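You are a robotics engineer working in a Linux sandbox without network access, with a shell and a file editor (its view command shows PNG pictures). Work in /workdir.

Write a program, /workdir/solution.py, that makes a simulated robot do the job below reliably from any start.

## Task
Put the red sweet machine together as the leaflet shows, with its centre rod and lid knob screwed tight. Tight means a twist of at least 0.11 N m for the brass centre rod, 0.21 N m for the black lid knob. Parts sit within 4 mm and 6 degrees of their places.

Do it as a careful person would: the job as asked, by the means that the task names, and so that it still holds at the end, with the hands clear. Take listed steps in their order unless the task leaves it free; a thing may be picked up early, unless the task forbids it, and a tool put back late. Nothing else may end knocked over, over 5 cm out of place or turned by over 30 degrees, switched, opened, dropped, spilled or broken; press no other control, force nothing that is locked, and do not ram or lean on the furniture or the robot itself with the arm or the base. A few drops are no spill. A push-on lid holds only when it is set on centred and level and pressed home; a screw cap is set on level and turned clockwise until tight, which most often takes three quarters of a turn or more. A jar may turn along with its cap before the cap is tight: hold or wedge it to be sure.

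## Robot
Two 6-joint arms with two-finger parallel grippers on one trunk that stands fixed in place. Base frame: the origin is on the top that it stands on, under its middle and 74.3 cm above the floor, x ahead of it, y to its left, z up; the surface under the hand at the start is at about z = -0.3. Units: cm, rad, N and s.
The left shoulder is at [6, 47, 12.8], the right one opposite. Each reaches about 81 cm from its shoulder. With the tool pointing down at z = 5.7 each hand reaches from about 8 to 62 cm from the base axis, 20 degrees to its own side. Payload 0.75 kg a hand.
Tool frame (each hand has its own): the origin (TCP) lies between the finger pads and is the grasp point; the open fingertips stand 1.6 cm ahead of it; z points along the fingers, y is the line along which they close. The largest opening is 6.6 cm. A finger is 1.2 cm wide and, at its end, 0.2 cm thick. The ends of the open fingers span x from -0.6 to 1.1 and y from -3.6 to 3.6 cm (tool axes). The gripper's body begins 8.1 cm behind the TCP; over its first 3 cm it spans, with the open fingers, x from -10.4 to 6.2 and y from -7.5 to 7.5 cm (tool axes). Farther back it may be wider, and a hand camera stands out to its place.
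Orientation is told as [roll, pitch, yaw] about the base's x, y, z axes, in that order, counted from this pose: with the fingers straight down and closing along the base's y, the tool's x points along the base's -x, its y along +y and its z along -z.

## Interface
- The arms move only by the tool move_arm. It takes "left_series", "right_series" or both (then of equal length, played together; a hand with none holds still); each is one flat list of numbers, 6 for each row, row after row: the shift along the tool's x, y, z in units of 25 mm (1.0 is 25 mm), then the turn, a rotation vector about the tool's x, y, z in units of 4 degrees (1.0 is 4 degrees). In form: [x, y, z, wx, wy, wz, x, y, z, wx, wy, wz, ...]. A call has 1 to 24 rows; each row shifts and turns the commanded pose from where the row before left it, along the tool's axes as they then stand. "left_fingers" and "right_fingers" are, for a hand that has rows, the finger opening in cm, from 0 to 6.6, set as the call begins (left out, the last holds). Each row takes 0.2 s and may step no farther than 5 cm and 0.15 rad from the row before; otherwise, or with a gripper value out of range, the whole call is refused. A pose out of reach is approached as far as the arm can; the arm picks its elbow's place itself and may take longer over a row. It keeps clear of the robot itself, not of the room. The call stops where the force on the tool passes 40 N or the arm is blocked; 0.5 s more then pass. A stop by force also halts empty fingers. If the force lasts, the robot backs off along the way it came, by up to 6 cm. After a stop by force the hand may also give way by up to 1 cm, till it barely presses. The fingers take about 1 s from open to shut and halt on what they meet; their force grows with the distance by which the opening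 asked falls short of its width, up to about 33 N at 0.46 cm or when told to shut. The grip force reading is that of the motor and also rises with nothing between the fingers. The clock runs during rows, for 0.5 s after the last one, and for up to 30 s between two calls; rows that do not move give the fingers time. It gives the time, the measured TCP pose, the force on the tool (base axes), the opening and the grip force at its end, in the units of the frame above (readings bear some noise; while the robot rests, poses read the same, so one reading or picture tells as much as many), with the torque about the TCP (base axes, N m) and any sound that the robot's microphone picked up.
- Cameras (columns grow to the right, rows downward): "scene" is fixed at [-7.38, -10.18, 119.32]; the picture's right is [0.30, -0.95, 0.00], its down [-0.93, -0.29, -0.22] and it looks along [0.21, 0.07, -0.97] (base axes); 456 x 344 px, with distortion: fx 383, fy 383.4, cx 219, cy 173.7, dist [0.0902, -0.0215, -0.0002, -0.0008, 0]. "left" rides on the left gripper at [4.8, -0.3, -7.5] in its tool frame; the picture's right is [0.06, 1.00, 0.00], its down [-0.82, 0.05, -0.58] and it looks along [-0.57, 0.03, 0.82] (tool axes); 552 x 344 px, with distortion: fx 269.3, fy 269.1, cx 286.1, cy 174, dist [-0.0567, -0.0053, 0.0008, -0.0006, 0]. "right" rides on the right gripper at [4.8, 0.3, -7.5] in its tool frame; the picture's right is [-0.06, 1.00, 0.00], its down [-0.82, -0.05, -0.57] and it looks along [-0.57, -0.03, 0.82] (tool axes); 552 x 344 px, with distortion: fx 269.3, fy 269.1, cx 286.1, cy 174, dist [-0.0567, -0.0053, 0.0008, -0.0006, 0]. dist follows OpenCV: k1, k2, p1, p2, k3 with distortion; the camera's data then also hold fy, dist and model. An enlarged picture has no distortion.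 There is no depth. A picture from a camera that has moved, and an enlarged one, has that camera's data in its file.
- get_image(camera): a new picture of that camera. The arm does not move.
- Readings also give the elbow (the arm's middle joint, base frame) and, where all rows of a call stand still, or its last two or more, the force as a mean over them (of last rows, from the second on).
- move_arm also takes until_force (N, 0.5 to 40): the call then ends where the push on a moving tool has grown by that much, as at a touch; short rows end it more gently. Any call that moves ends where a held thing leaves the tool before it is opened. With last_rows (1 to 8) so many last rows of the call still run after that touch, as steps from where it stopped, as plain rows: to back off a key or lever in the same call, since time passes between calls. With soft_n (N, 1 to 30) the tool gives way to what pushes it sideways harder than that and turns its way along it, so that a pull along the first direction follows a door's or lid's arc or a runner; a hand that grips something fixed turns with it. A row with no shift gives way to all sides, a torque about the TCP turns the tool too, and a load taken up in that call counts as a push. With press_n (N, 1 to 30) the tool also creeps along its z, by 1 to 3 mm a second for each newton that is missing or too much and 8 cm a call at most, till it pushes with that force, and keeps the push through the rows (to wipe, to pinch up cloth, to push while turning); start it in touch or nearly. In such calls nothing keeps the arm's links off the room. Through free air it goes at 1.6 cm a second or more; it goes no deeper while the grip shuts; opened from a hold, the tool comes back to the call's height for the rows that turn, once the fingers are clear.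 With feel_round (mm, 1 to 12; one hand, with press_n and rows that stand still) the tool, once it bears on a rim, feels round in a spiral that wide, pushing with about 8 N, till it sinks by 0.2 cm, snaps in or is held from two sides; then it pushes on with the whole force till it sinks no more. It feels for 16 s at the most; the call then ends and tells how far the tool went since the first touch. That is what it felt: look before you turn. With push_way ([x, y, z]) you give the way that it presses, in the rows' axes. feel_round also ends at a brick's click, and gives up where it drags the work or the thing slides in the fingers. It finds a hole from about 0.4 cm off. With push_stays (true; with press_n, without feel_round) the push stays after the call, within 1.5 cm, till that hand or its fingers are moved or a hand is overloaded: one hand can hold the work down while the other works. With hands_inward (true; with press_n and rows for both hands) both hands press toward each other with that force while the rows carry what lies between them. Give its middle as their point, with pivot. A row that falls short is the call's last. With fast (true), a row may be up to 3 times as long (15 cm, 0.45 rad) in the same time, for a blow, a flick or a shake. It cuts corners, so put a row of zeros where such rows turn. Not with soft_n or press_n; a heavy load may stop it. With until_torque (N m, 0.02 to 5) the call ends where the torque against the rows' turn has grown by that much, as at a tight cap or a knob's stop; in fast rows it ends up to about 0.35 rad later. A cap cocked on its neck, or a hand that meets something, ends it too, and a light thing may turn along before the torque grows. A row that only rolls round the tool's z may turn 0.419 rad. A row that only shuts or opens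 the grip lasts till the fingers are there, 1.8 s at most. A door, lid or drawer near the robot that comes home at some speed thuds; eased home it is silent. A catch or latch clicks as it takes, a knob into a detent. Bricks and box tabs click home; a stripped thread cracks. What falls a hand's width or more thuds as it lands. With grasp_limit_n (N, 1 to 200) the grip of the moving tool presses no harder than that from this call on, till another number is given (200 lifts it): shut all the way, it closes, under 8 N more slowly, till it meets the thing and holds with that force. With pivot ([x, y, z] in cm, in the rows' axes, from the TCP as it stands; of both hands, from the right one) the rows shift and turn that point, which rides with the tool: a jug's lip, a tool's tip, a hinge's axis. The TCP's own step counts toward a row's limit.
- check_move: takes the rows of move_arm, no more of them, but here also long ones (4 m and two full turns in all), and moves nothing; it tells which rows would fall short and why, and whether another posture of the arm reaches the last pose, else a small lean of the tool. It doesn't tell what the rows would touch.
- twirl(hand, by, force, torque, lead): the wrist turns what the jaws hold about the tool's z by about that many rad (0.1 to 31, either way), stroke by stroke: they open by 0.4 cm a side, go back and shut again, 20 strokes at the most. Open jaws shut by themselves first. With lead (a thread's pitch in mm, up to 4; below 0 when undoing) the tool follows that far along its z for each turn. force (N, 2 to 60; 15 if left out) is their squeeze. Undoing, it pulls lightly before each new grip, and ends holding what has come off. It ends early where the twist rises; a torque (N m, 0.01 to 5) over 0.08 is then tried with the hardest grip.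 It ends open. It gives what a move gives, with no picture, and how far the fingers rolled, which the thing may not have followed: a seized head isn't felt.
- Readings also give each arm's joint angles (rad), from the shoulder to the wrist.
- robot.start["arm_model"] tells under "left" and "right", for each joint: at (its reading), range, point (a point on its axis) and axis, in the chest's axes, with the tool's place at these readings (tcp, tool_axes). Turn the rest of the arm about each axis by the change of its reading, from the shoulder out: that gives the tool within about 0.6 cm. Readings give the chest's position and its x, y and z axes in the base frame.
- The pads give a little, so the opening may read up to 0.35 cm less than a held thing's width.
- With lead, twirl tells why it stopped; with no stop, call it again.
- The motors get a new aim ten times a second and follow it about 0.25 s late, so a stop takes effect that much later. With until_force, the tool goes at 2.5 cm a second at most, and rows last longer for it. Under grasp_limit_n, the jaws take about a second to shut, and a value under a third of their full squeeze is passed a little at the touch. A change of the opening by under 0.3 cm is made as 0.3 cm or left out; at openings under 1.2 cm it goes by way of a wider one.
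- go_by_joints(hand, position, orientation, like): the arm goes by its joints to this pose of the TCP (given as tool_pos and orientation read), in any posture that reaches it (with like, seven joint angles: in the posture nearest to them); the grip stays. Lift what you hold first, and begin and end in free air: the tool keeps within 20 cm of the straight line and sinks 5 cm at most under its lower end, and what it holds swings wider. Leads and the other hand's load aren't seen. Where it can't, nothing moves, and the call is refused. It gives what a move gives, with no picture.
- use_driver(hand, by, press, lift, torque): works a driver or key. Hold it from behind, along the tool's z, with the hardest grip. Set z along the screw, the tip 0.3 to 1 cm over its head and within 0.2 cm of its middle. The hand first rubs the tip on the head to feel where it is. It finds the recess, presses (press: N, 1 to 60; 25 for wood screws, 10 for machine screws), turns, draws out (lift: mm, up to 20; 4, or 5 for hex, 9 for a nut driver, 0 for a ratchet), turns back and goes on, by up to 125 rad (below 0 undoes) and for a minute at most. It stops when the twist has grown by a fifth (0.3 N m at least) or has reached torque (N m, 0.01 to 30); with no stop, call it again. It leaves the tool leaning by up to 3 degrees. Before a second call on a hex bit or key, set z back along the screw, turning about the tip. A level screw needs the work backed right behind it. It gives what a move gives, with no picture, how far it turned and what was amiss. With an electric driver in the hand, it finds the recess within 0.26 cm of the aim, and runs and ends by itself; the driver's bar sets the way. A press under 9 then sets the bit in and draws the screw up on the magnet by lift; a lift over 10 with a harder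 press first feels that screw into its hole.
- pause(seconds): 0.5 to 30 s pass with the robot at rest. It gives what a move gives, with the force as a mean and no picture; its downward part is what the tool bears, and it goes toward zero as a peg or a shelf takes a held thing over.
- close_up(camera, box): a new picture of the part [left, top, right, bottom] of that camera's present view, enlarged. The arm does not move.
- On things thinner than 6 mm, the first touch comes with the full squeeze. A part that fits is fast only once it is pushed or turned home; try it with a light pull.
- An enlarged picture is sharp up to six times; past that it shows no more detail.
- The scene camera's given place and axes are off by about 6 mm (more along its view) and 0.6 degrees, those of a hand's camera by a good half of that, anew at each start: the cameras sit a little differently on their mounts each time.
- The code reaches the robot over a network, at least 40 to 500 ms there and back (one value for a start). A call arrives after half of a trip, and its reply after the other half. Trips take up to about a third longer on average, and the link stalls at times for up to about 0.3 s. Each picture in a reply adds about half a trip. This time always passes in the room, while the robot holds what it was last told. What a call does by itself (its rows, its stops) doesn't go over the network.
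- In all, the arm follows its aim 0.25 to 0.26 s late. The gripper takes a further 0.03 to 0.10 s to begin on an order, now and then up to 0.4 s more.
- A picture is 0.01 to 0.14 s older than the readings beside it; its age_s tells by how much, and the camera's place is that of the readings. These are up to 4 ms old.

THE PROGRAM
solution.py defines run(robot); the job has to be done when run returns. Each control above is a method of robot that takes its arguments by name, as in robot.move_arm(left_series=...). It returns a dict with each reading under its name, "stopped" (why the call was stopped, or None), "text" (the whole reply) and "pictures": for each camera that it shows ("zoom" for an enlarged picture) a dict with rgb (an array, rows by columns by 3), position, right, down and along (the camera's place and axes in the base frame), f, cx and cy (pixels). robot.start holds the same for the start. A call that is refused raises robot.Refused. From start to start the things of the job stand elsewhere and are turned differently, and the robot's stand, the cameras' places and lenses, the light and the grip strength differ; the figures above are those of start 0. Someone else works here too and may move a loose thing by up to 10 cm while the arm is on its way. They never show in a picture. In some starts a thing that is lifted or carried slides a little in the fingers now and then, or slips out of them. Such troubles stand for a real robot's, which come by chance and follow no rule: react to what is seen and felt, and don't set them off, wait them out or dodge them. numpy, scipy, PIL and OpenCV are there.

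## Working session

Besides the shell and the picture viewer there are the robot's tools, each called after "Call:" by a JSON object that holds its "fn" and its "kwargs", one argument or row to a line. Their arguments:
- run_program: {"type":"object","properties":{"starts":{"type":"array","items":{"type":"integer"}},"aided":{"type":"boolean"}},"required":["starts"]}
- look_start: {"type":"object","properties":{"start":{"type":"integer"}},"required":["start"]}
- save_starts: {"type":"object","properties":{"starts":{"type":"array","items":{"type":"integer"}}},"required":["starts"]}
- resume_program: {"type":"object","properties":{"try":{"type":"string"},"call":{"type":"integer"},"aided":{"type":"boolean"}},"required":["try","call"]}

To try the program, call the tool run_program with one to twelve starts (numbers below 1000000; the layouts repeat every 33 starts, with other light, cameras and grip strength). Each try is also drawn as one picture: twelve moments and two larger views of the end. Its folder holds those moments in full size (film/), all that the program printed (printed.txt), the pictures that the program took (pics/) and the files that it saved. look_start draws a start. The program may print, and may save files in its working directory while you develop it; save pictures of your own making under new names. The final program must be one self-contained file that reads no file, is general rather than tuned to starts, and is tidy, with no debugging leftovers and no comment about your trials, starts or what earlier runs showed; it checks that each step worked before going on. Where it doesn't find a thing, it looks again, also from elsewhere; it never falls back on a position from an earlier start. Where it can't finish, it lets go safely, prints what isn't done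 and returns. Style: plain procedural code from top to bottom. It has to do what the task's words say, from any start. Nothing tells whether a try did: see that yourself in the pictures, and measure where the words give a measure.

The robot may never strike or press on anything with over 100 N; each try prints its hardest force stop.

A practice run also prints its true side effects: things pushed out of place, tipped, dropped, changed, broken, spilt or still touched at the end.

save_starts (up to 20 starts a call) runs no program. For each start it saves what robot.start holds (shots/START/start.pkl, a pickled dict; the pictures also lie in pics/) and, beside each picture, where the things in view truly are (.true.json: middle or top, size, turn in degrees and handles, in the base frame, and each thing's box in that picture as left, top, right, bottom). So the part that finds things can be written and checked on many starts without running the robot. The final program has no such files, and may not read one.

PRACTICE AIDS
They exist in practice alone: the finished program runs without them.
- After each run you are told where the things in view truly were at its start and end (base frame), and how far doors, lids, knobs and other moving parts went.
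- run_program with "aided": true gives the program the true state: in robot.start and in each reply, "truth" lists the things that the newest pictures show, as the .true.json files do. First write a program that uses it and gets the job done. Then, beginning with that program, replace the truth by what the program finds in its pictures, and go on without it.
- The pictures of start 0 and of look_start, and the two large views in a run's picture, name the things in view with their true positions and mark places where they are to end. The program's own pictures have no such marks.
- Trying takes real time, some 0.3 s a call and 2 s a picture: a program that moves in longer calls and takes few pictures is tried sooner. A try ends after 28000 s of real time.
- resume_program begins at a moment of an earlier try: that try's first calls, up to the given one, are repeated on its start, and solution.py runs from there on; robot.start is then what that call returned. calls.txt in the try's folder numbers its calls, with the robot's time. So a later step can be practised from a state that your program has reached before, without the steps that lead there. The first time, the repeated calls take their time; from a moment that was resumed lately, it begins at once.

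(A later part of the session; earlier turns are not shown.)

```bash
cd /workdir; cat dev/s7_job.py dev/s8_screw.py
```

```text
# ---------------------------------------------------------------- measuring parts closely

def fit_held(name, views):
    """Fit a held part where it should be, and where it may have rolled or slid to. These have to fit clearly better."""
    T, pads = pose_of(name), tool(holder(name)) @ shift(z=1)
    rolled = [T @ turn(z=angle) for angle in np.linspace(-0.21, 0.21, 15)] if kind_of(name) in HUBBED else [T]
    swung = [pads @ turn(y=angle) @ inv(pads) @ T for angle in np.linspace(-0.3, 0.3, 25)]
    starts = (T, match(name, rolled, lattice(0.4, 0.4, 3 if kind_of(name) in TALL else 0.4, 0.2), views, 0.25)[1],
              match(name, swung, lattice(1.2, 0.2, 1.2, 0.2) @ pads[:3, :3].T, views, 0.25)[1])
    first, *others = (refine(name, start, views, (0.2, 0.15, 0.2, 0.02, 0.04, 0.02), pads, 0.25) for start in starts)
    better = [fit for fit in others if fit["share"] > first["share"] + 0.05 and fit["count"] > first["count"]]
    return max(better, key=lambda fit: fit["share"], default=first)


def look_again(robot, hand, name, earlier):
    """Fit a part's pose to earlier views and a new one. The new one counts most: it shares the errors of the hand."""
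    view = photograph(robot, hand, points_of(name), 1.8)
    views = earlier + [view]
    fit = fit_held(name, views) if holder(name) else fit_resting(name, [pose_of(name)], views)
    fit = fit_one_view(name, fit["pose"], view)
    if fit["share"] < 0.5 and not holder(name):
        THING["body" if THING[name].get("fitted") else name]["lost"] = True
        raise Trouble(f"the {name} isn't where it was")
    set_pose(name, fit["pose"])
    return views


def views_around(robot, hand, name):
    """Two pictures of a part at the machine, from different sides."""
    views, tried = [], []
    steepness = 0.5 if name == "lid" else 0.65  # the deck has to show under the lid
    for _ in range(5):
        points = np.vstack([points_of(name)[::len(SKIN[kind_of(name)]) // 30 + 1], deck_points()])
        go_and_see(robot, hand, points, (20, 38), from_new_side(tried, points, steepness), (name, "body"))
        tried.append(sight(hand))
        stood = pose_of("body")
        view = machine_view(robot, hand, name)
        views = [dict(old, pose=pose_of("body") @ inv(stood) @ old["pose"]) for old in views] + [view] * bool(view)
        if len(views) == 2:
            return views
    THING["body"]["lost"] = True
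    raise Trouble("the machine isn't where it was")


def lacks_slot(name, views):
    """Whether the coin plate's front is in plain view, and has no dark slot near its top."""
    T, contrasts = pose_of(name), []
    beside_label = (-1.25, -1.1, -0.95, 0.95, 1.1, 1.25)
    points = apply(T, [[(x, -0.3, z) for x in beside_label] for z in np.linspace(4.3, 5.35, 22)])
    for view in views:
        shown = in_sight(view, points.reshape(-1, 3), (name,)).reshape(points.shape[:2]).all(0)
        if shown.any() and unit(points.mean((0, 1)) - view["pose"][:3, 3]) @ T[:3, 1] > 0.4:
            pixels = project(view, points[:, shown]).astype(np.float32)
            tone = cv2.remap(view["tone"], pixels[..., 0], pixels[..., 1], cv2.INTER_LINEAR).mean((1, 2))
            contrasts.append((np.minimum(tone[:-12], tone[12:]) / tone[6:-6]).max())
    return max(contrasts, default=np.inf) < 1.1


def measure_hold(robot, hand, goal):
    """Measure the held part against the machine, so that the hand's own errors drop out."""
    arm = ARM[hand]
    name = arm["held"]
    stood = pose_of("body")
    views = views_around(robot, OTHER[hand], name)
    if apart(stood, pose_of("body"))[0] > 0.8 or apart(stood, pose_of("body"))[1] > 0.1:
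        raise Trouble("the machine has been moved")
    travel(robot, OTHER[hand], PARKED)
    own = machine_view(robot, hand, name, slack=0)
    views += [own] * bool(own)
    fit = fit_held(name, views)
    if fit["share"] < 0.4:
        raise Trouble(f"the {name} can't be made out in the fingers")
    set_pose(name, fit["pose"])
    if name == "coin plate" and apart(inv(arm["grip"]), arm["grasp"]["pose"])[1] < 0.09 and lacks_slot(name, views):
        set_pose(name, fit["pose"] @ UPSIDE_DOWN)
    hold = dict(arm["grasp"], pose=inv(arm["grip"]), away=back_off(kind_of(name), inv(arm["grip"])))
    distance, angle = apart(hold["pose"], arm["grasp"]["pose"])
    falls_short = any(reach(hand, T, -0.06) is None for T in place_poses(kind_of(name), goal, hold)[:3])
    if distance > 0.6 or angle > 0.09 or falls_short:
        arm["grasp"] = hold
        raise Trouble(f"the {name} isn't held as planned")


# ---------------------------------------------------------------- taking and leaving parts

def grips(hand, grasp):
    return max(grasp["width"] - 0.45, 0.1) < ARM[hand]["width"] < grasp["width"] + 0.35


def release(robot, hand):
    arm = ARM[hand]
    set_pose(arm["held"], pose_of(arm["held"]))
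    arm["held"] = None
    set_fingers(robot, hand, arm["grasp"]["width"] + 0.8, 5)
    glide(robot, hand, tool(hand) @ shift(z=1.2 - arm["grasp"]["away"]), pace=0.7)


def close_in(robot, hand, name, grasp):
    """Look at a part from two sides and bring the open fingers around it."""
    def before():
        return pick_poses(kind_of(name), pose_of(name), grasp)[2]

    ARM[hand]["grasp"] = grasp
    last_side = unit((before() @ ARM[hand]["eye"])[:3, 3] - points_of(name).mean(0))
    go_and_see(robot, hand, points_of(name), (16, 26),
               lambda way: abs(unit(way) @ last_side - 0.65) + 3 * max(0, 0.6 - unit(way)[2]), (name,))
    views = look_again(robot, hand, name, [])
    set_fingers(robot, hand, max(grasp["opening"], 4.5), 1)
    travel(robot, hand, joints(hand, before()))
    look_again(robot, hand, name, views)
    set_fingers(robot, hand, grasp["opening"], 1)
    THING[name]["tried"].append(grasp["pose"])
    at = pose_of(name) @ grasp["pose"]
    glide(robot, hand, at @ shift(z=1 - grasp["away"]), at @ shift(z=-0.5), pace=0.7)
    glide(robot, hand, at, pace=0.2)
    settle(robot, hand, at)


def pick(robot, hand, name, grasp):
    """Take a part from where it rests, or from the other hand."""
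    giver = holder(name)
    close_in(robot, hand, name, grasp)
    at, _, before, lifted = pick_poses(kind_of(name), pose_of(name), grasp)
    set_fingers(robot, hand, 0, 6)
    if not grips(hand, grasp):
        set_fingers(robot, hand, grasp["opening"], 5)
        glide(robot, hand, before, pace=0.7)
        raise Trouble(f"the fingers missed the {name}")
    THING[name].update(tried=[], doubts=0, last=None)
    off = inv(tool(hand)) @ at
    if giver:
        release(robot, giver)
    else:
        THING[name]["home"] = pose_of(name)
    ARM[hand].update(held=name, grip=shift(off[0, 3], 0, off[2, 3]) @ turn(y=rotvec(off)[1]) @ inv(grasp["pose"]))
    if giver:
        park(robot, giver)
    else:
        glide(robot, hand, lifted, pace=0.5)


def lower(robot, hand, aim, entry, floor, berth=(0, 0)):
    """Lower the held part till it is floor above the aim or bears on something. Returns its height above the aim.

    It is steered closely over the aim till it has sunk to entry, and keeps the berth till shortly before that.
    """
    def offset():
        return pose_of(ARM[hand]["held"])[:3, 3] - aim[:3, 3]

    leeway = 0.04 if kind_of(ARM[hand]["held"]) == "pane" else 0.18  # most seats guide a part, but the posts give way
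    stall, waits, free_force = 0, 0, 1
    for _ in range(70):
        side, height = offset()[:2], offset()[2]
        above = height > entry + 0.05 and stall < 0.3
        if height < floor + 0.1 or (height < entry and np.abs(side).max() > 0.7):
            break
        side -= np.multiply(berth, height > entry + 0.9) if above else np.clip(side, -leeway, leeway)
        drop = 0.2 if abs(height - entry) < 0.9 or height < max(floor, 0) + 0.9 else 0.35 if above else 0.6
        if above and height < entry + 0.45 and np.abs(side).max() > 0.07 and waits < 5:
            drop, waits = 0, waits + 1
        force = nudge(robot, hand, np.r_[-0.6 * side, -drop])[hand + "_wrist_force"][2]
        sinks = height - offset()[2] > max(0.4 * drop, 0.05)
        stall = 0 if sinks else stall + drop
        if stall > 1.15 or force > free_force + (5 if stall > 0.3 else 14):
            break
        if sinks and above:
            free_force = max(free_force, force)
    return offset()[2]


def set_down(robot, hand, spot):
    arm = ARM[hand]
    name = arm["held"]
    entry = 2 if kind_of(name) in RACKS else 0.2
    travel(robot, hand, joints(hand, shift(z=3 + entry / 2) @ spot @ inv(arm["grip"])))
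    glide(robot, hand, shift(z=1 + entry) @ spot @ inv(arm["grip"]), pace=0.4)
    lower(robot, hand, spot, entry, -0.6)
    nudge(robot, hand, (0, 0, 0.4))
    release(robot, hand)
    set_pose(name, spot)
    park(robot, hand)


# ---------------------------------------------------------------- fitting parts to the machine

def insert(robot, hand, goal):
    """Lower the held part into its seat. Where it meets the rim, lift it and try again a little to one side."""
    arm = ARM[hand]
    kind = kind_of(arm["held"])
    _, entry, _, short = SEAT[kind]
    berth = -0.3 * (kind == "coin plate") * pose_of("body")[:2, 1]  # the plate has to pass the edge of the deck
    for scatter in (0, 0.03, 0.07):
        aim = pose_of("body") @ goal @ shift(*DICE.normal(0, scatter, 2))
        hover = shift(*berth, hover_height(kind)) @ aim @ inv(arm["grip"])
        rise = shift(z=max(hover[2, 3] - tool(hand)[2, 3], 0)) @ tool(hand)
        glide(robot, hand, between(rise, hover, 0.5), hover, shift(z=-0.3) @ hover, pace=0.3)
        settle(robot, hand, shift(z=-0.3) @ hover, 0.35)
        height = lower(robot, hand, aim, entry, short or -0.6, berth)
        if height < short + (0.45 if kind == "pane" else 0.27):
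            nudge(robot, hand, (0, 0, 0.4 * (short == 0)))
            return
        if height < entry - 1:
            break
    glide(robot, hand, hover, pace=0.4)
    raise Trouble(f"the {arm['held']} doesn't go into its seat")


def inspect(robot, hand, name, goal):
    """Check from two sides that a part sits in its place, and in doubt from two more."""
    for _ in range(2):
        views = views_around(robot, hand, name)
        place = pose_of("body") @ goal
        fit = refine(name, place, views, (0.2, 0.2, 0.3, 0.02, 0.02, 0.05), place, 0.3)
        if fit["share"] > 0.48 and misfit(kind_of(name), fit["pose"], place) < 0.4:
            THING[name].update(pose=fit["pose"], fitted=True)
            return
    THING[name].update(lost=True, doubts=THING[name]["doubts"] + 1)
    raise Trouble(f"the {name} isn't in its place")


def carry_over(robot, hand, place):
    """Bring the held part down to just above its place. Returns the turn in which it is to go in."""
    name, grasp = ARM[hand]["held"], ARM[hand]["grasp"]
    best = best_goal(name, place, hand, grasp)
    if not best:
        raise Trouble(f"this hold doesn't bring the {name} to its place")
    hover = place_poses(kind_of(name), best[1], grasp)[0]
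    higher = next(pose for pose in (shift(z=z) @ hover for z in (1.5, 1, 0.5, 0)) if reach(hand, pose) is not None)
    travel(robot, hand, joints(hand, higher))
    glide(robot, hand, hover, pace=0.4)
    return best[1]


def advance(robot, kind, place):
    """Bring a part of this kind one grasp nearer to the place. Returns whether it is there."""
    names = [name for name, thing in THING.items() if thing["kind"] == kind and not thing.get("fitted")]
    for name in names:
        goal = nearest_goal(kind, place, pose_of(name))
        if not holder(name) and THING[name]["doubts"] < 2 and misfit(kind, pose_of("body") @ goal, pose_of(name)) < 0.8:
            inspect(robot, free_hand(pose_of(name)[:3, 3]), name, goal)
            return True
    names = [name for name in names if holder(name)] or names
    direct, name = min(((plan_direct(name, place), name) for name in names), key=lambda pair: cost_of(pair[0]))
    plan = direct and direct[1:]
    while not plan and names:
        name = names.pop()
        plan = plan_two_grasps(name, place)
    plan = plan or plan_two_grasps(name, None)
    if not plan:
        raise Trouble(f"no grasp brings a {kind} to its place")
    hand, grasp = plan[:2]
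    park(robot, OTHER[hand])
    if not holder(name):
        pick(robot, hand, name, grasp)
    if direct:
        goal = carry_over(robot, hand, place)
        measure_hold(robot, hand, goal)
        insert(robot, hand, goal)
        release(robot, hand)
        inspect(robot, hand, name, goal)
    elif kind in TALL:
        travel(robot, hand, joints(hand, plan[2] @ grasp["pose"]))
        pick(robot, plan[3], name, plan[4])
    else:
        set_down(robot, hand, plan[2])
    return bool(direct)


# ---------------------------------------------------------------- screwing

PITCH, THREAD_TURN = 0.125, 24.5
TWIST = {"rod": 0.11, "knob": 0.21}  # N m at which each is tight
PRESS = {"rod": 2.5, "knob": 5}  # N that keep the thread engaged and the machine from turning along
WRIST_DRAG = 0.05  # N m that the wrist reads when it turns freely


def stroke_angles(hand, name, grasp):
    """The widest clockwise sweep about the part's axis that the hand can make with this grasp."""
    sweeps, before = [[]], None
    for angle in np.arange(0, -4 * np.pi, -0.1):
        T = THING[name]["pose"] @ turn(z=angle) @ grasp["pose"]
        q = joints(hand, T)
        fine = (strain(hand, [T, shift(z=0.5) @ T]) < 0.8
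                and squeeze(hand, [shift(z=-0.2) @ T], grasp["opening"], name, 0) < np.inf)
        if not fine or before is None or np.abs(q - before).max() > 0.5:
            sweeps.append([])
        if fine:
            sweeps[-1].append(angle)
        before = q
    return np.array(max(sweeps, key=len))


def plan_strokes(name):
    """The hand, the grasp, the sweep and the angle at which to come in and go out."""
    best, least = None, np.inf
    for grasp in sorted({g["tilt"]: g for g in GRASPS[kind_of(name)]}.values(), key=lambda g: abs(g["tilt"])):
        grasp = dict(grasp, pose=shift(z=0.4) @ grasp["pose"])  # the fingers creep down as they press and turn
        outside = grasp["pose"] @ shift(z=-grasp["away"])
        for hand in HANDS if abs(grasp["tilt"]) / 20 < least - 0.5 else ():
            angles = stroke_angles(hand, name, grasp)
            doors = [(abs(angle - angles.mean()), angle) for angle in angles
                     if reach(hand, THING[name]["pose"] @ turn(z=angle) @ outside) is not None]
            cost = abs(grasp["tilt"]) / 20 + 30 / max(len(angles), 1)
            if doors and len(angles) > 6 and cost < least:
                best, least = (hand, grasp, angles, min(doors)[1]), cost
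    if best is None:
        raise Trouble(f"no hand can turn the {name}")
    return best


def screw_tight(robot, name):
    """Turn a part clockwise, stroke by stroke, till it holds its twist at once in each new grip."""
    hand, grasp, angles, door = plan_strokes(name)
    thing, needed = THING[name], TWIST[kind_of(name)]
    thing.setdefault("turned", 0.0)

    def at(angle):
        return thing["pose"] @ turn(z=angle) @ grasp["pose"]

    def sweep(start, end):
        path = [joints(hand, at(angle)) for angle in np.linspace(start, end, int(abs(end - start) / 0.11) + 2)]
        if any(q is None for q in path):
            raise Trouble(f"the {name} is out of reach")
        return path

    def resists(torque):
        return torque > needed * (0.5 if thing["turned"] > 0.75 * THREAD_TURN else 1)

    def tighten(angle, finest):
        """One stroke, which ends soon after the part resists. Returns the angle reached and the highest twist."""
        torques = [0]
        while angle > angles[-1] + 0.05 and sum(map(resists, torques)) < 3 and torques[-1] < 1.3 * needed:
            step = min(np.clip(THREAD_TURN - 3 - thing["turned"], finest, 0.9), angle - angles[-1])
            step = min(step, 0.1) if resists(torques[-1]) else step
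            reply = follow(robot, hand, sweep(angle, angle - step), PRESS[kind_of(name)])
            torques.append(reply[hand + "_wrist_torque"][2] - WRIST_DRAG)
            thing["pose"] = thing["pose"] @ shift(z=-PITCH * step / (2 * np.pi) * (thing["turned"] < THREAD_TURN))
            angle, thing["turned"] = angle - step, thing["turned"] + step
            if not grips(hand, grasp):
                return angle, 0
        return angle, max(torques)

    park(robot, OTHER[hand])
    close_in(robot, hand, name, dict(grasp, pose=turn(z=door) @ grasp["pose"]))
    angle, held, limit = door, [], thing["turned"] + 1.6 * THREAD_TURN
    while sum(torque > 1.15 * needed for torque in held[1:]) < 2 and len(held) < 7 and thing["turned"] < limit:
        start = angles[0] if not held or angle < angles[-1] + 1 else angle - 0.15
        follow(robot, hand, sweep(angle, start))
        settle(robot, hand, at(start))
        set_fingers(robot, hand, 0, 5)
        angle, torque = tighten(start, 0.1 if held else 0.2)
        held = held * int(start - angle < 0.85) + [torque] if resists(torque) else []
        follow(robot, hand, [ARM[hand]["q"]] * 3, **{hand + "_fingers": grasp["opening"]})
    follow(robot, hand, sweep(angle, door))
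    glide(robot, hand, at(door) @ shift(z=-grasp["away"]), pace=0.7)
    if len(held) < 3 or max(held) < needed:
        raise Trouble(f"the {name} doesn't get tight")
    print(f"The {name} held a twist of {max(held):.2f} N m.")
    inspect(robot, hand, name, upright(0, 0, 0, SEAT[kind_of(name)][0] - THREAD))
    return True
```

```bash
cd /workdir; cat dev/s2_plan.py
```

```text
# ---------------------------------------------------------------- where the parts go, and how they are held

POST_TOP = WELL + POST_LENGTH
THREAD = 0.5  # how far the rod and the knob sink as they are screwed on
ROD_TOP, LID_FOOT = 24.6, 20.7

# Per kind, in the leaflet's order: the height of its foot when set in place, how far above that it first meets
# its seat, the number of turns at which it looks alike, and how far above its place the fingers let it go.
SEAT = {
    "coin plate": (5.0, 4.4, 1, 1.8),
    "wheel": (WELL, SPINDLE_TOP - WELL, 3, 0),
    "stirrer": (WELL + 2.4, SPINDLE_TOP - WELL - 2.4, 4, 0),
    "rod": (SPINDLE_TOP - 0.6, 0.6, 24, 0),
    "post": (WELL, DECK - WELL, 4, 0),
    "pane": (DECK, POST_TOP - DECK, 2, 0),
    "lid": (LID_FOOT, ROD_TOP - LID_FOOT, 4, 0),
    "knob": (ROD_TOP - 0.6, 0.6, 24, 0),
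}
# How each part may rest on the table. The coin plate leans on an edge and its handle, or stands on the handle alone.
RESTING = {kind: [np.eye(4)] for kind in SHAPE} | {
    "coin plate": [shift(z=0.29 * np.sin(0.7)) @ turn(x=0.7), shift(z=2.9) @ turn(x=np.pi / 2)],
    "rod": [np.eye(4), shift(z=1.08) @ turn(x=np.pi / 2 + 0.015)],
    "post": [shift(z=0.8) @ turn(x=np.pi / 2)],
    "pane": [shift(z=0.15) @ turn(x=np.pi / 2)],
}
UPSIDE_DOWN = shift(z=5.5) @ turn(y=np.pi)  # the coin plate has the same outline this way up
TALL = ("rod", "post", "pane")  # apt to topple, so they change hands in the air
HUBBED = ("wheel", "stirrer", "lid")  # held by a hub with 16 flats, which rolls till two of them lie on the pads
HOVER = 1.4


def places(kind):
    """The poses, in the body's frame, that parts of this kind have in the finished machine."""
    height = SEAT[kind][0]
    if kind == "post":
        return [shift(x * SOCKET, y * SOCKET, height) for x, y in CORNERS]
    if kind == "pane":
        return [turn(z=angle) @ shift(0, SOCKET, height) for angle in circle(4)]
    return [shift(0, -7.08 if kind == "coin plate" else 0, height)]


def nearest_goal(kind, place, T):
    """Of the alike turns in which a part fills its place, the one nearest to the pose T."""
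    goals = [place @ turn(z=angle) for angle in circle(SEAT[kind][2])]
    return min(goals, key=lambda goal: apart(pose_of("body") @ goal, T)[1])


def misfit(kind, A, B):
    """How far any point of a part moves between two poses."""
    return np.linalg.norm(apply(A, SKIN[kind]) - apply(B, SKIN[kind]), axis=1).max()


def pinch(point, yaw, tilt, width, cost):
    """A grasp whose pads bear on the point, just behind the fingertips. Its pose is the tool's, seen from the part."""
    pose = frame(point) @ turn(z=yaw) @ turn(y=-np.radians(tilt)) @ DOWN @ shift(z=0.6 - FINGERTIP)
    return dict(pose=pose, width=width, opening=min(width + 1.8, OPEN), tilt=tilt, cost=cost + (tilt / 40) ** 2)


def pinches(kind):
    tilts = (0, 8, -8, 16, -16, 25, -25, 35, -35, 45, -45, 55)
    steep = tilts + (-55, 65, -65, 78, -78, 90, -90)
    if kind == "coin plate":
        to_turn_over = [pinch((0, 0, 2.75), np.pi / 2, -83, 5.9, 0), pinch((0, 0, 2.75), -np.pi / 2, 97, 5.9, 0)]
        return [pinch((0, 0, 4.7), yaw + np.pi / 2, tilt, 5.9, 0) for yaw in circle(2) for tilt in tilts] + to_turn_over
    if kind == "post":
        return [pinch((0, 0, z), yaw, tilt, 1.6, abs(z - 9.5) / 5 + 2 * (z < 5))
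                for z in (3, 8, 9.5, 11.3) for yaw in circle(4) for tilt in steep]
    if kind == "pane":
        return [pinch((x, 0, z), yaw, tilt, 0.3, abs(z - 8.6) / 5 + abs(x) / 5 + (abs(x) > 3))
                for x in (0, -2, 2, -3.5, 3.5) for z in (7, 8.6, 9.8) for yaw in circle(2) for tilt in steep]
    if kind == "rod":
        return [pinch((0, 0, z), yaw, tilt, width, cost)
                for z, width, cost, count in ((6.5, 1.96, 0, 24), (0.8, 2.16, 3, 12))
                for yaw in circle(count) for tilt in steep]
    holds = {"wheel": [(1.75, 2.36, 0)], "stirrer": [(0.85, 2.36, 0), (1.25, 2.36, 1)],
             "lid": [(2.05, 3.5, 0)], "knob": [(0.9, 3.1, 0)]}
    return [pinch((0, 0, height + min(abs(tilt), 35) / 150), yaw, tilt, width, cost)
            for height, width, cost in holds[kind] for yaw in circle(16 if kind in HUBBED else 24) for tilt in tilts]


def fits_hand(kind, grasp):
    """Whether nothing but the pads touches the part."""
    centres, radii = hand_balls(grasp["pose"], grasp["width"] + 0.3)
    gaps = distance_to(kind, np.eye(4), centres) - radii
    return gaps.min() > 0.08 and gaps[GRIPPER[:, 4] == 0].min() > 0.5


def back_off(kind, pose):
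    """How far the tool draws back along its axis till the fingertips are well clear of the part."""
    points = apply(inv(pose), SKIN[kind])
    return FINGERTIP + 2.0 - points[np.abs(points[:, 0]) < 2.2, 2].min(initial=FINGERTIP)


GRASPS = {kind: [dict(grasp, away=back_off(kind, grasp["pose"])) for grasp in pinches(kind) if fits_hand(kind, grasp)]
          for kind in SEAT}


# ---------------------------------------------------------------- choosing hands and grasps

def cheapest(options, extra_cost, leeway=0.15):
    """Within leeway, the option with the least sum of its first item and a slow, non-negative extra cost."""
    best, least = None, np.inf
    for option in sorted(options, key=lambda option: option[0]):
        if option[0] >= least - leeway:
            break
        cost = option[0] + extra_cost(*option[1:])
        if cost < least:
            best, least = (cost,) + tuple(option[1:]), cost
    return best


def cost_of(option):
    return option[0] if option else np.inf


def strain(hand, poses):
    """A cost for running through these tool poses in one posture: infinite if the arm can't."""
    cost, before = 0, None
    for T in poses:
        q = reach(hand, T, 0.02)
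        if q is None or (before is not None and np.abs(q - before).max() > 1.2):
            return np.inf
        cost = max(cost, 4 * max(0, 0.7 - q[2], 2 * (q[2] - 2.65)) + 4 * max(0, 0.5 - q[4]) + 3 * max(0, q[4] - 1.95))
        before = q
    return cost


def squeeze(hand, poses, width, name, least=0.25):
    """A cost for the lack of room around the hand at these tool poses: infinite if it would touch."""
    gap = np.inf
    for T in poses:
        centres, radii = arm_balls(hand, joints(hand, T), width)
        gaps = free_space(centres, (name,)) - radii
        gaps += np.where(radii < 0.3, 0.6 * (gaps >= centres[:, 2] - radii), -0.3 * (radii > 1.3))
        if gaps.min() < least or (centres[:, 2] - radii).min() < 0.1:
            return np.inf
        gap = min(gap, gaps.min())
    return 2 * max(0, 0.8 - gap)


def pick_poses(kind, T, grasp):
    """The tool at the part, half way and all the way back from it, and with the part lifted."""
    at = T @ grasp["pose"]
    lift = {"pane": 4.0, "post": 3.5}.get(kind, 3.0)
    if np.hypot(*(T - THING["body"]["pose"])[:2, 3]) < 8.5:
        lift = max(lift, SEAT[kind][0] + hover_height(kind) - T[2, 3])
    return [at, at @ shift(z=-grasp["away"] / 2), at @ shift(z=-grasp["away"]), shift(z=lift) @ at]


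def hover_height(kind):
    foot, entry, _, _ = SEAT[kind]
    return max(entry, DECK - foot) + HOVER


def place_poses(kind, goal, grasp):
    """The tool over the seat, half way down, right down, where it lets go, and drawn back."""
    at = THING["body"]["pose"] @ goal @ grasp["pose"]
    top, short = hover_height(kind), SEAT[kind][3]
    low = shift(z=short) @ at
    return [shift(z=top) @ at, shift(z=(top + short) / 2) @ at, at, low, low @ shift(z=1.2 - grasp["away"])]


def pick_room(name, T, hand, grasp, least=0.25):
    sunk = min(apply(T, SKIN[kind_of(name)])[:, 2].min(), 0)  # a part may be seen a little below the table
    return squeeze(hand, pick_poses(kind_of(name), shift(z=-sunk) @ T, grasp), grasp["opening"], name, least)


def ways_to_hold(name):
    """(cost, hand, grasp) for the hold that a hand has on the part, or else for each grasp that is within reach."""
    hand, kind = holder(name), kind_of(name)
    if hand:
        return [(0, hand, ARM[hand]["grasp"])]
    ways = []
    for grasp in GRASPS[kind]:
        if kind in TALL and pose_of(name)[2, 2] < 0.9:  # a toppled part often lies close to something
            grasp = dict(grasp, opening=grasp["width"] + 1)
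        repetition = sum(max(0, 0.7 - apart(grasp["pose"], tried)[1]) for tried in THING[name]["tried"])
        poses = pick_poses(kind, pose_of(name), grasp)
        ways += [(strain(hand, poses) + grasp["cost"] + repetition, hand, grasp) for hand in HANDS]
    return [way for way in ways if way[0] < np.inf]


def room_to_hold(name, hand, grasp):
    return 0 if holder(name) else pick_room(name, pose_of(name), hand, grasp)


def goals_in_reach(kind, place, hand, grasp):
    """(cost, goal) for each of the alike turns in which this hold can bring the part to its place."""
    goals = [place @ turn(z=angle) for angle in circle(SEAT[kind][2])]
    ways = [(strain(hand, place_poses(kind, goal, grasp)), goal) for goal in goals]
    return [way for way in ways if way[0] < np.inf]


def best_goal(name, place, hand, grasp):
    def room(goal):
        poses = place_poses(kind_of(name), goal, grasp)
        return max(squeeze(hand, poses[3:], min(grasp["width"] + 0.8, OPEN), name, 0.1),
                   squeeze(hand, [poses[i] for i in (3, 1, 0)], grasp["width"] - 0.1, name, 0.15))

    return cheapest(goals_in_reach(kind_of(name), place, hand, grasp), room)


def ways_to_place(kind, place):
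    """(cost, hand, grasp) for each hold with which the place is within reach."""
    ways = [(min(map(cost_of, goals_in_reach(kind, place, hand, grasp)), default=np.inf) + grasp["cost"], hand, grasp)
            for hand in HANDS for grasp in GRASPS[kind]]
    return [way for way in ways if way[0] < np.inf]


def hardest_first(kind):
    return sorted(places(kind), key=lambda place: -min(map(cost_of, ways_to_place(kind, place)), default=0))


def plan_direct(name, place):
    """The best (cost, hand, grasp) that takes the part to its place in one grasp, or None."""
    def extra_cost(hand, grasp):
        cost = cost_of(best_goal(name, place, hand, grasp))
        return cost + room_to_hold(name, hand, grasp) if cost < np.inf else cost

    return cheapest(ways_to_hold(name), extra_cost)


def free_spots(name):
    """Resting poses on clear parts of the table."""
    kind, spots = kind_of(name), lattice(18, 36, 0, 6) + (26, 0, 0)
    room = np.min([distance_to(thing["kind"], thing["pose"], spots + (0, 0, 1)) for other, thing in THING.items()
                   if other != name and thing["pose"] is not None], axis=0)
    rest = frame(apply(RESTING[kind][0], middle_of(kind)) * (-1, -1, 0)) @ RESTING[kind][0]
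    rests = [rest, rest @ UPSIDE_DOWN] if kind == "coin plate" else [rest]
    clear = spots[np.argsort(-room)][:(room > radius_of(kind, rest) + 2).sum()]
    return [frame(spot) @ turn(z=yaw) @ rest for spot in clear for yaw in circle(8) for rest in rests]


def meeting_poses():
    """Poses in the air, beside the machine, at which a part may change hands."""
    body = THING["body"]["pose"][:3, 3]
    return [frame(spot) @ turn(z=yaw) @ turn(y=lean) @ shift(z=-8) for lean in (0, -0.6, 0.6)
            for spot in lattice(8, 20, 0, 8) + (27, 0, 27) if np.hypot(*(spot - body)[:2]) > 14 for yaw in circle(12)]


def hands_agree(giving, taking):
    """Whether two hands can hold a part by these grasps, and come and go, without meeting."""
    return all(gap_between(hand_balls(giving["pose"] @ shift(z=-first), giving["opening"]),
                           hand_balls(taking["pose"] @ shift(z=-second), taking["opening"])) > 0.8
               for first, second in ((0, 0), (3, 0), (0, 3)))


def plan_two_grasps(name, place):
    """The best (hand, grasp, pose between, second hand, second grasp) by way of the table or the other hand, or None.

    Without a place, any second grasp will do, but one from the side leaves the most room for a third.
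    """
    kind = kind_of(name)
    in_air = kind in TALL
    stops = meeting_poses() if in_air else free_spots(name)
    firsts = ways_to_hold(name)
    if place is None:
        seconds = [(DICE.uniform(0, 1) + 4 - abs(g["tilt"]) / 25, hand, g) for hand in HANDS for g in GRASPS[kind]]
    else:
        seconds = ways_to_place(kind, place)
    ways = firsts + seconds

    @cache
    def room_at_end(i):
        if i < len(firsts):
            return room_to_hold(name, *ways[i][1:])
        return 0 if place is None else cost_of(best_goal(name, place, *ways[i][1:]))

    @cache
    def strains(i):
        return np.array([strain(ways[i][1], pick_poses(kind, stop, ways[i][2])) for stop in stops])

    def room_between(stop, holds):
        cost = sum(pick_room(name, stop, hand, grasp, 2.5 if in_air else 0.6) for _, hand, grasp in holds)
        if in_air and cost < np.inf:
            arms = [arm_balls(hand, joints(hand, stop @ grasp["pose"]), grasp["opening"]) for _, hand, grasp in holds]
            if gap_between(*arms) < 0.7 or free_space(apply(stop, SKIN[kind]), (name,)).min() < 3:
                return np.inf
        return cost

    @cache
    def best_stop(i, j):
        options = [(cost, stop, (ways[i], ways[j])) for cost, stop in zip(strains(i) + strains(j), stops)]
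        return cheapest(options, room_between, 0.5)

    def extra_cost(i, j):
        if room_at_end(i) == np.inf or room_at_end(j) == np.inf or (in_air and not hands_agree(ways[i][2], ways[j][2])):
            return np.inf
        return room_at_end(i) + room_at_end(j) + cost_of(best_stop(i, j))

    best = cheapest([(ways[i][0] + ways[j][0], i, j) for i in range(len(firsts)) for j in range(len(firsts), len(ways))
                     if ways[i][1] != ways[j][1] or not in_air], extra_cost, 0.8)
    return best and ways[best[1]][1:] + (best_stop(*best[1:])[1],) + ways[best[2]][1:]
```

```bash
cd /workdir; sed -n 1,333p dev/s1_geom.py
```

```text
"""Assemble the sweet machine in the order of its leaflet.

Both arms and their cameras are first calibrated on the machine's body, and the parts are found by matching their
edges in pictures. Each part is then picked, measured in the fingers, lowered into its seat and inspected there.
The rod and the knob are turned till the wrist feels that they hold their twist.

Lengths are in cm and poses are 4 x 4 matrices. The world frame is the base frame with z = 0 on the table.
"""
from functools import cache

import cv2
import numpy as np
from scipy.optimize import least_squares
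from scipy.spatial.transform import Rotation

HANDS = ("left", "right")
OTHER = {"left": "right", "right": "left"}
ARM = {}  # per hand: joint readings, joint command, opening, calibration and what it holds
THING = {}  # per thing: its kind and its pose
SCENE = {}  # lens and pose of the fixed camera
DICE = np.random.default_rng(0)  # draws viewpoints and detours


# ---------------------------------------------------------------- poses

def rot(vector):
    return cv2.Rodrigues(np.asarray(vector, float))[0]


def rotvec(R):
    return Rotation.from_matrix(R[:3, :3]).as_rotvec()


def frame(p=(0, 0, 0), R=np.eye(3)):
    T = np.eye(4)
    T[:3, :3], T[:3, 3] = R, p
    return T


def shift(x=0.0, y=0.0, z=0.0):
    return frame((x, y, z))


def turn(x=0.0, y=0.0, z=0.0):
    return frame(R=rot((x, y, z)))


def twist(six):
    return frame(six[:3], rot(six[3:6]))


def inv(T):
    return frame(-T[:3, :3].T @ T[:3, 3], T[:3, :3].T)


def apply(T, points):
    return np.asarray(points, float) @ T[:3, :3].T + T[:3, 3]


def unit(v):
    return v / np.maximum(np.linalg.norm(v, axis=-1, keepdims=True), 1e-9)


def between(A, B, share):
    return frame(A[:3, 3] + share * (B[:3, 3] - A[:3, 3]), A[:3, :3] @ rot(share * rotvec(inv(A) @ B)))


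def apart(A, B):
    """Distance and angle between two poses."""
    return np.linalg.norm(A[:3, 3] - B[:3, 3]), np.linalg.norm(rotvec(inv(A) @ B))


def yaw_of(T):
    return np.arctan2(T[1, 0], T[0, 0])


def circle(count):
    return np.arange(count) * 2 * np.pi / count


def lattice(x, y, z, pitch):
    axes = [pitch * np.arange(-round(half / pitch), round(half / pitch) + 1) for half in (x, y, z)]
    return np.stack(np.meshgrid(*axes), -1).reshape(-1, 3)


# ---------------------------------------------------------------- arms

DOWN = frame(R=np.diag([-1.0, 1.0, -1.0]))
UPPER_ARM, FOREARM, WRIST, ELBOW_BEND = 30.585, 30.0, 19.97, 0.196
FINGERTIP, OPEN = 1.6, 6.6
SHOULDER = {"left": shift(6, 47, 12.8), "right": shift(6, -47, 12.8)}
MIRROR = {"left": np.array([-1, 1, 1, -1, 1, -1]), "right": np.ones(6)}
LOWEST = np.array([-2.2, -1.6, 0.44, -2.6, 0.12, -2.9])
HIGHEST = np.array([2.2, 1.10, 2.90, 2.6, 2.08, 2.9])


def chain(q):
    """Tool pose, joint points and joint axes, seen from the shoulder."""
    waist = rot((0, 0, q[0]))
    elbow = waist @ (np.sin(q[1] + ELBOW_BEND), 0, np.cos(q[1] + ELBOW_BEND)) * UPPER_ARM
    forearm = waist @ rot((0, q[1] + q[2], 0))
    wrist = elbow + forearm[:, 2] * FOREARM
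    rolled = forearm @ rot((0, 0, q[3]))
    R = rolled @ rot((0, q[4], 0)) @ rot((0, 0, q[5]))
    points = np.array([(0, 0, 0), (0, 0, 0), elbow, wrist, wrist, wrist])
    axes = np.array([(0, 0, 1), waist[:, 1], waist[:, 1], forearm[:, 2], rolled[:, 1], R[:, 2]])
    return frame(wrist + R[:, 2] * WRIST, R), points, axes


def jacobian(q):
    T, points, axes = chain(q)
    return np.vstack([np.cross(axes, T[:3, 3] - points).T, axes.T])


def set_calibration(hand, values):
    """values: six joint offsets, the error of the camera's mount and the error of the shoulder's place."""
    arm = ARM[hand]
    arm.update(calibration=values, offset=values[:6], eye=arm["mount"] @ twist(values[6:12]),
               base=SHOULDER[hand] @ twist(values[12:]))


def tool(hand, q=None):
    """Where the tool truly is at these joint readings."""
    arm = ARM[hand]
    return arm["base"] @ chain((arm["q"] if q is None else q) + arm["offset"])[0]


def joints(hand, T):
    """The joint readings that put the tool at T, or None if it is out of reach."""
    T = inv(ARM[hand]["base"]) @ T
    wrist = T[:3, 3] - T[:3, 2] * WRIST
    cosine = (wrist @ wrist - UPPER_ARM ** 2 - FOREARM ** 2) / (2 * UPPER_ARM * FOREARM)
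    if abs(cosine) >= 1:
        return None
    bend = np.arccos(cosine)
    lean = np.arctan2(np.hypot(*wrist[:2]), wrist[2]) - np.arctan2(FOREARM * np.sin(bend), UPPER_ARM + FOREARM * cosine)
    waist = np.arctan2(wrist[1], wrist[0])
    M = (rot((0, 0, waist)) @ rot((0, lean + bend, 0))).T @ T[:3, :3]
    q = [waist, lean - ELBOW_BEND, bend + ELBOW_BEND, np.arctan2(M[1, 2], M[0, 2]),
         np.arccos(np.clip(M[2, 2], -1, 1)), np.arctan2(M[2, 1], -M[2, 0])]
    return q - ARM[hand]["offset"]


def free_hand(point):
    """The empty hand that is nearer to the point."""
    return min(HANDS, key=lambda hand: (bool(ARM[hand]["held"]), np.linalg.norm(SHOULDER[hand][:3, 3] - point)))


def wrist_radius(q):
    """How far the wrist is from the first joint's axis, near which the tool's pose doesn't settle the posture."""
    return UPPER_ARM * np.sin(q[1] + ELBOW_BEND) + FOREARM * np.sin(q[1] + q[2])


def reach(hand, T, spare=0.0):
    """Like joints, but only for sound postures within the joints' ranges."""
    q = joints(hand, T)
    sound = q is not None and (q > LOWEST + spare).all() and (q < HIGHEST - spare).all() and wrist_radius(q) > 8
    return q if sound else None


# ---------------------------------------------------------------- shapes

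def box(half_x, half_y, bottom, top, x=0.0, y=0.0):
    return (x, y, (bottom + top) / 2, half_x, half_y, (top - bottom) / 2, 0)


def cylinder(radius, bottom, top, x=0.0, y=0.0):
    return (x, y, (bottom + top) / 2, radius, radius, (top - bottom) / 2, 1)


# Each shape stands on its origin. The body's origin is under its spindle, and its front faces -y.
DECK, WELL, SPINDLE_TOP, SOCKET = 10.5, 8.7, 13.7, 5.2
POST_LENGTH, PANE_HEIGHT = 12.8, 10.9
CORNERS = [(1, 1), (-1, 1), (-1, -1), (1, -1)]
SHAPE = {
    "body": [box(7.8, 9.5, 0, 1.2, y=-1.7), box(6.7, 6.7, 1.2, WELL), cylinder(0.36, WELL, SPINDLE_TOP),
             box(6.7, 1.4, WELL, DECK, y=5.3), box(6.7, 1.4, WELL, DECK, y=-5.3),
             box(1.4, 6.7, WELL, DECK, x=5.3), box(1.4, 6.7, WELL, DECK, x=-5.3),
             box(0.28, 0.6, 4.7, 9.45, 3.33, -7.3), box(0.28, 0.6, 4.7, 9.45, -3.33, -7.3),
             box(3.0, 2.0, 1.2, 3.0, y=-8.8)],
    "coin plate": [box(2.95, 0.29, 0, 5.5), box(1.1, 0.9, 1.65, 3.85, y=-1.2), box(2.1, 0.4, 2.2, 3.3, y=-2.5)],
    "wheel": [cylinder(3.75, 0, 1), cylinder(1.19, 1, 2.4)],
    "stirrer": [cylinder(1.19, 0, 1.4), box(3.4, 0.17, 0.08, 0.42), box(0.17, 3.4, 0.08, 0.42)],
    "rod": [cylinder(1.08, 0, 1.5), cylinder(0.68, 1.5, 5.5), cylinder(0.98, 5.5, 8.3), cylinder(0.36, 8.3, 12)],
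    "post": [box(0.8, 0.8, 0, POST_LENGTH)],
    "pane": [box(4.75, 0.15, 0, PANE_HEIGHT)],
    "lid": [box(6.6, 6.6, 0, 1.2), cylinder(1.8, 1.2, 2.8)],
    "knob": [cylinder(1.56, 0, 1.8)],
    "post rack": [box(6, 10, 0, 2)],
    "pane rack": [box(6.2, 10, 0, 2.6)],
    "leaflet": [box(21, 0.6, 0, 0.3 + 1.99 * i, y=1.15 * i - 9.1) for i in range(14)],
    "clutter": [box(36, 70, 0, 14, 30)],  # stands for all that has not been found yet
    "room": [cylinder(6.4, 0, 8, -2.6), cylinder(3.5, 0, 90, -3), box(5, 100, 0, 100, 80), box(100, 5, 0, 100, y=70.5)]
            + [cylinder(8, 0, 12, 6, y) for y in (-47, 47)] + [box(17, 11, 0, 1.5, 0, y) for y in (-47, 47)],
}
SHAPE = {kind: np.array(solids, float) for kind, solids in (SHAPE | {"front": SHAPE["body"]}).items()}


def kind_of(name):
    return THING[name]["kind"]


def holder(name):
    return next((hand for hand in HANDS if ARM[hand]["held"] == name), None)


def pose_of(name):
    hand = holder(name)
    return tool(hand) @ ARM[hand]["grip"] if hand else THING[name]["pose"]


def set_pose(name, T):
    hand = holder(name)
    THING[name]["pose"] = T
    if hand:
        ARM[hand]["grip"] = inv(tool(hand)) @ T


def bounding_ball(solids):
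    low, high = (solids[:, :3] - solids[:, 3:6]).min(0), (solids[:, :3] + solids[:, 3:6]).max(0)
    return (low + high) / 2, np.linalg.norm(high - low) / 2


BOUNDS = {kind: bounding_ball(solids) for kind, solids in SHAPE.items()}


def middle_of(kind):
    return BOUNDS[kind][0]


def distance_to(kind, T, points):
    """Signed distance from each point to a shape at pose T."""
    solids = SHAPE[kind]
    local = apply(inv(T), points)[:, None] - solids[:, :3]
    out = np.abs(local) - solids[:, 3:6]
    is_round = solids[:, 6] > 0
    out[:, is_round, 0] = np.hypot(local[:, is_round, 0], local[:, is_round, 1]) - solids[is_round, 3]
    out[:, is_round, 1] = -99
    return (np.linalg.norm(np.maximum(out, 0), axis=2) + np.minimum(out.max(2), 0)).min(1)


def skin_of(kind, pitch):
    """Points spread over the surface of a shape."""
    points = []
    for solid in SHAPE[kind]:
        axes = [np.linspace(-1, 1, int(2 * half / pitch) + 2) for half in solid[3:6]]
        grid = np.stack(np.meshgrid(*axes), -1).reshape(-1, 3)
        grid = grid[np.abs(grid).max(1) == 1]
        if solid[6]:
            grid[:, :2] = unit(grid[:, :2]) * np.abs(grid[:, :2]).max(1, keepdims=True)
        points.append(solid[:3] + grid * solid[3:6])
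    return np.vstack(points)


SKIN = {kind: skin_of(kind, 7 if kind == "leaflet" else 1.3) for kind in SHAPE if kind not in ("room", "clutter")}


def radius_of(kind, T):
    """How far a shape at pose T reaches out sideways from its middle."""
    return np.linalg.norm((apply(T, SKIN[kind]) - apply(T, middle_of(kind)))[:, :2], axis=1).max()


def points_of(name):
    return apply(pose_of(name), SKIN[kind_of(name)])


def finger_section(depth):
    """Half width, inner face and outer face of a shut finger, that far behind its tip."""
    return 0.6 + 2.1 * min(depth / 6.6, 1), 0.08 * depth, 0.2 + 2.45 * min(depth / 5.6, 1)


def gripper_balls():
    """Balls that fill the shut gripper: x, y, z, radius, and the side to which each moves on opening."""
    balls = [(4.8, 0, -7.7, 1.4, 0), (3, 0, -8.4, 0.9, 0), (-9.5, 0, -11.6, 2.9, 0), (-6, 0, -12.6, 2.3, 0),
             (-1, 0, -12.5, 3.8, 0), (-0.5, 0, -16.5, 4.2, 0), (0, 0, -20, 4.2, 0)]
    balls += [(x, y, -8.6, 1.8, 0) for x in (-1.3, 1.0) for y in np.linspace(-6.4, 6.4, 8)]
    for depth in (0.12, 0.6, 1.2, 1.9, 2.7, 3.6, 4.6, 5.8, 7.2):
        half, inner, outer = finger_section(depth)
        radius = (outer - inner) / 2
        balls += [(x * (half - 0.8 * radius), side * (inner + radius), FINGERTIP - depth, radius, side)
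                  for x in (-1, -0.33, 0.33, 1) for side in (-1, 1)]
    return np.array(balls)


GRIPPER = gripper_balls()


def hand_balls(T, width):
    centres = GRIPPER[:, :3] + np.outer(GRIPPER[:, 4], (0, width / 2, 0))
    return apply(T, centres), GRIPPER[:, 3]


def arm_balls(hand, q=None, width=None):
    arm = ARM[hand]
    T, points, _ = chain((arm["q"] if q is None else q) + arm["offset"])
    centres, radii = hand_balls(arm["base"] @ T, arm["width"] if width is None else width)
    shares = np.linspace(0, 1, 8)[:, None]
    links = np.vstack([points[2] * shares[4:], points[2] + (points[3] - points[2]) * shares[1:7]])
    return np.vstack([centres, apply(arm["base"], links)]), np.r_[radii, 4.5, 5, 5.5, 5.5, 5, 4, 3.5, 3.5, 3.5, 3.5]


def free_space(points, ignore=()):
    """Distance from each point to the table and to what stands on it."""
    held = [arm["held"] for arm in ARM.values()]
    nearest = points[:, 2]
    for name, thing in THING.items():
        if thing["pose"] is not None and name not in ignore and name not in held:
            nearest = np.minimum(nearest, distance_to(thing["kind"], thing["pose"], points))
    return nearest


def load_points(hand, q=None):
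    arm = ARM[hand]
    return apply(tool(hand, q) @ arm["grip"], SKIN[THING[arm["held"]]["kind"]]) if arm["held"] else np.zeros((0, 3))


def with_load(hand, q=None, width=None):
    centres, radii = arm_balls(hand, q, width)
    load = load_points(hand, q)
    return np.vstack([centres, load]), np.r_[radii, np.full(len(load), 0.3)]


def gap_between(first, second):
    squares = (first[0] ** 2).sum(1)[:, None] + (second[0] ** 2).sum(1) - 2 * first[0] @ second[0].T
    return (np.sqrt(np.maximum(squares, 0)) - first[1][:, None] - second[1]).min()


def clearance(hand, q, width=None):
    """Smallest gap between the arm with its load and everything else."""
    centres, radii = with_load(hand, q, width)
    return min((free_space(centres) - radii).min(), gap_between((centres, radii), with_load(OTHER[hand])) - 1)
```

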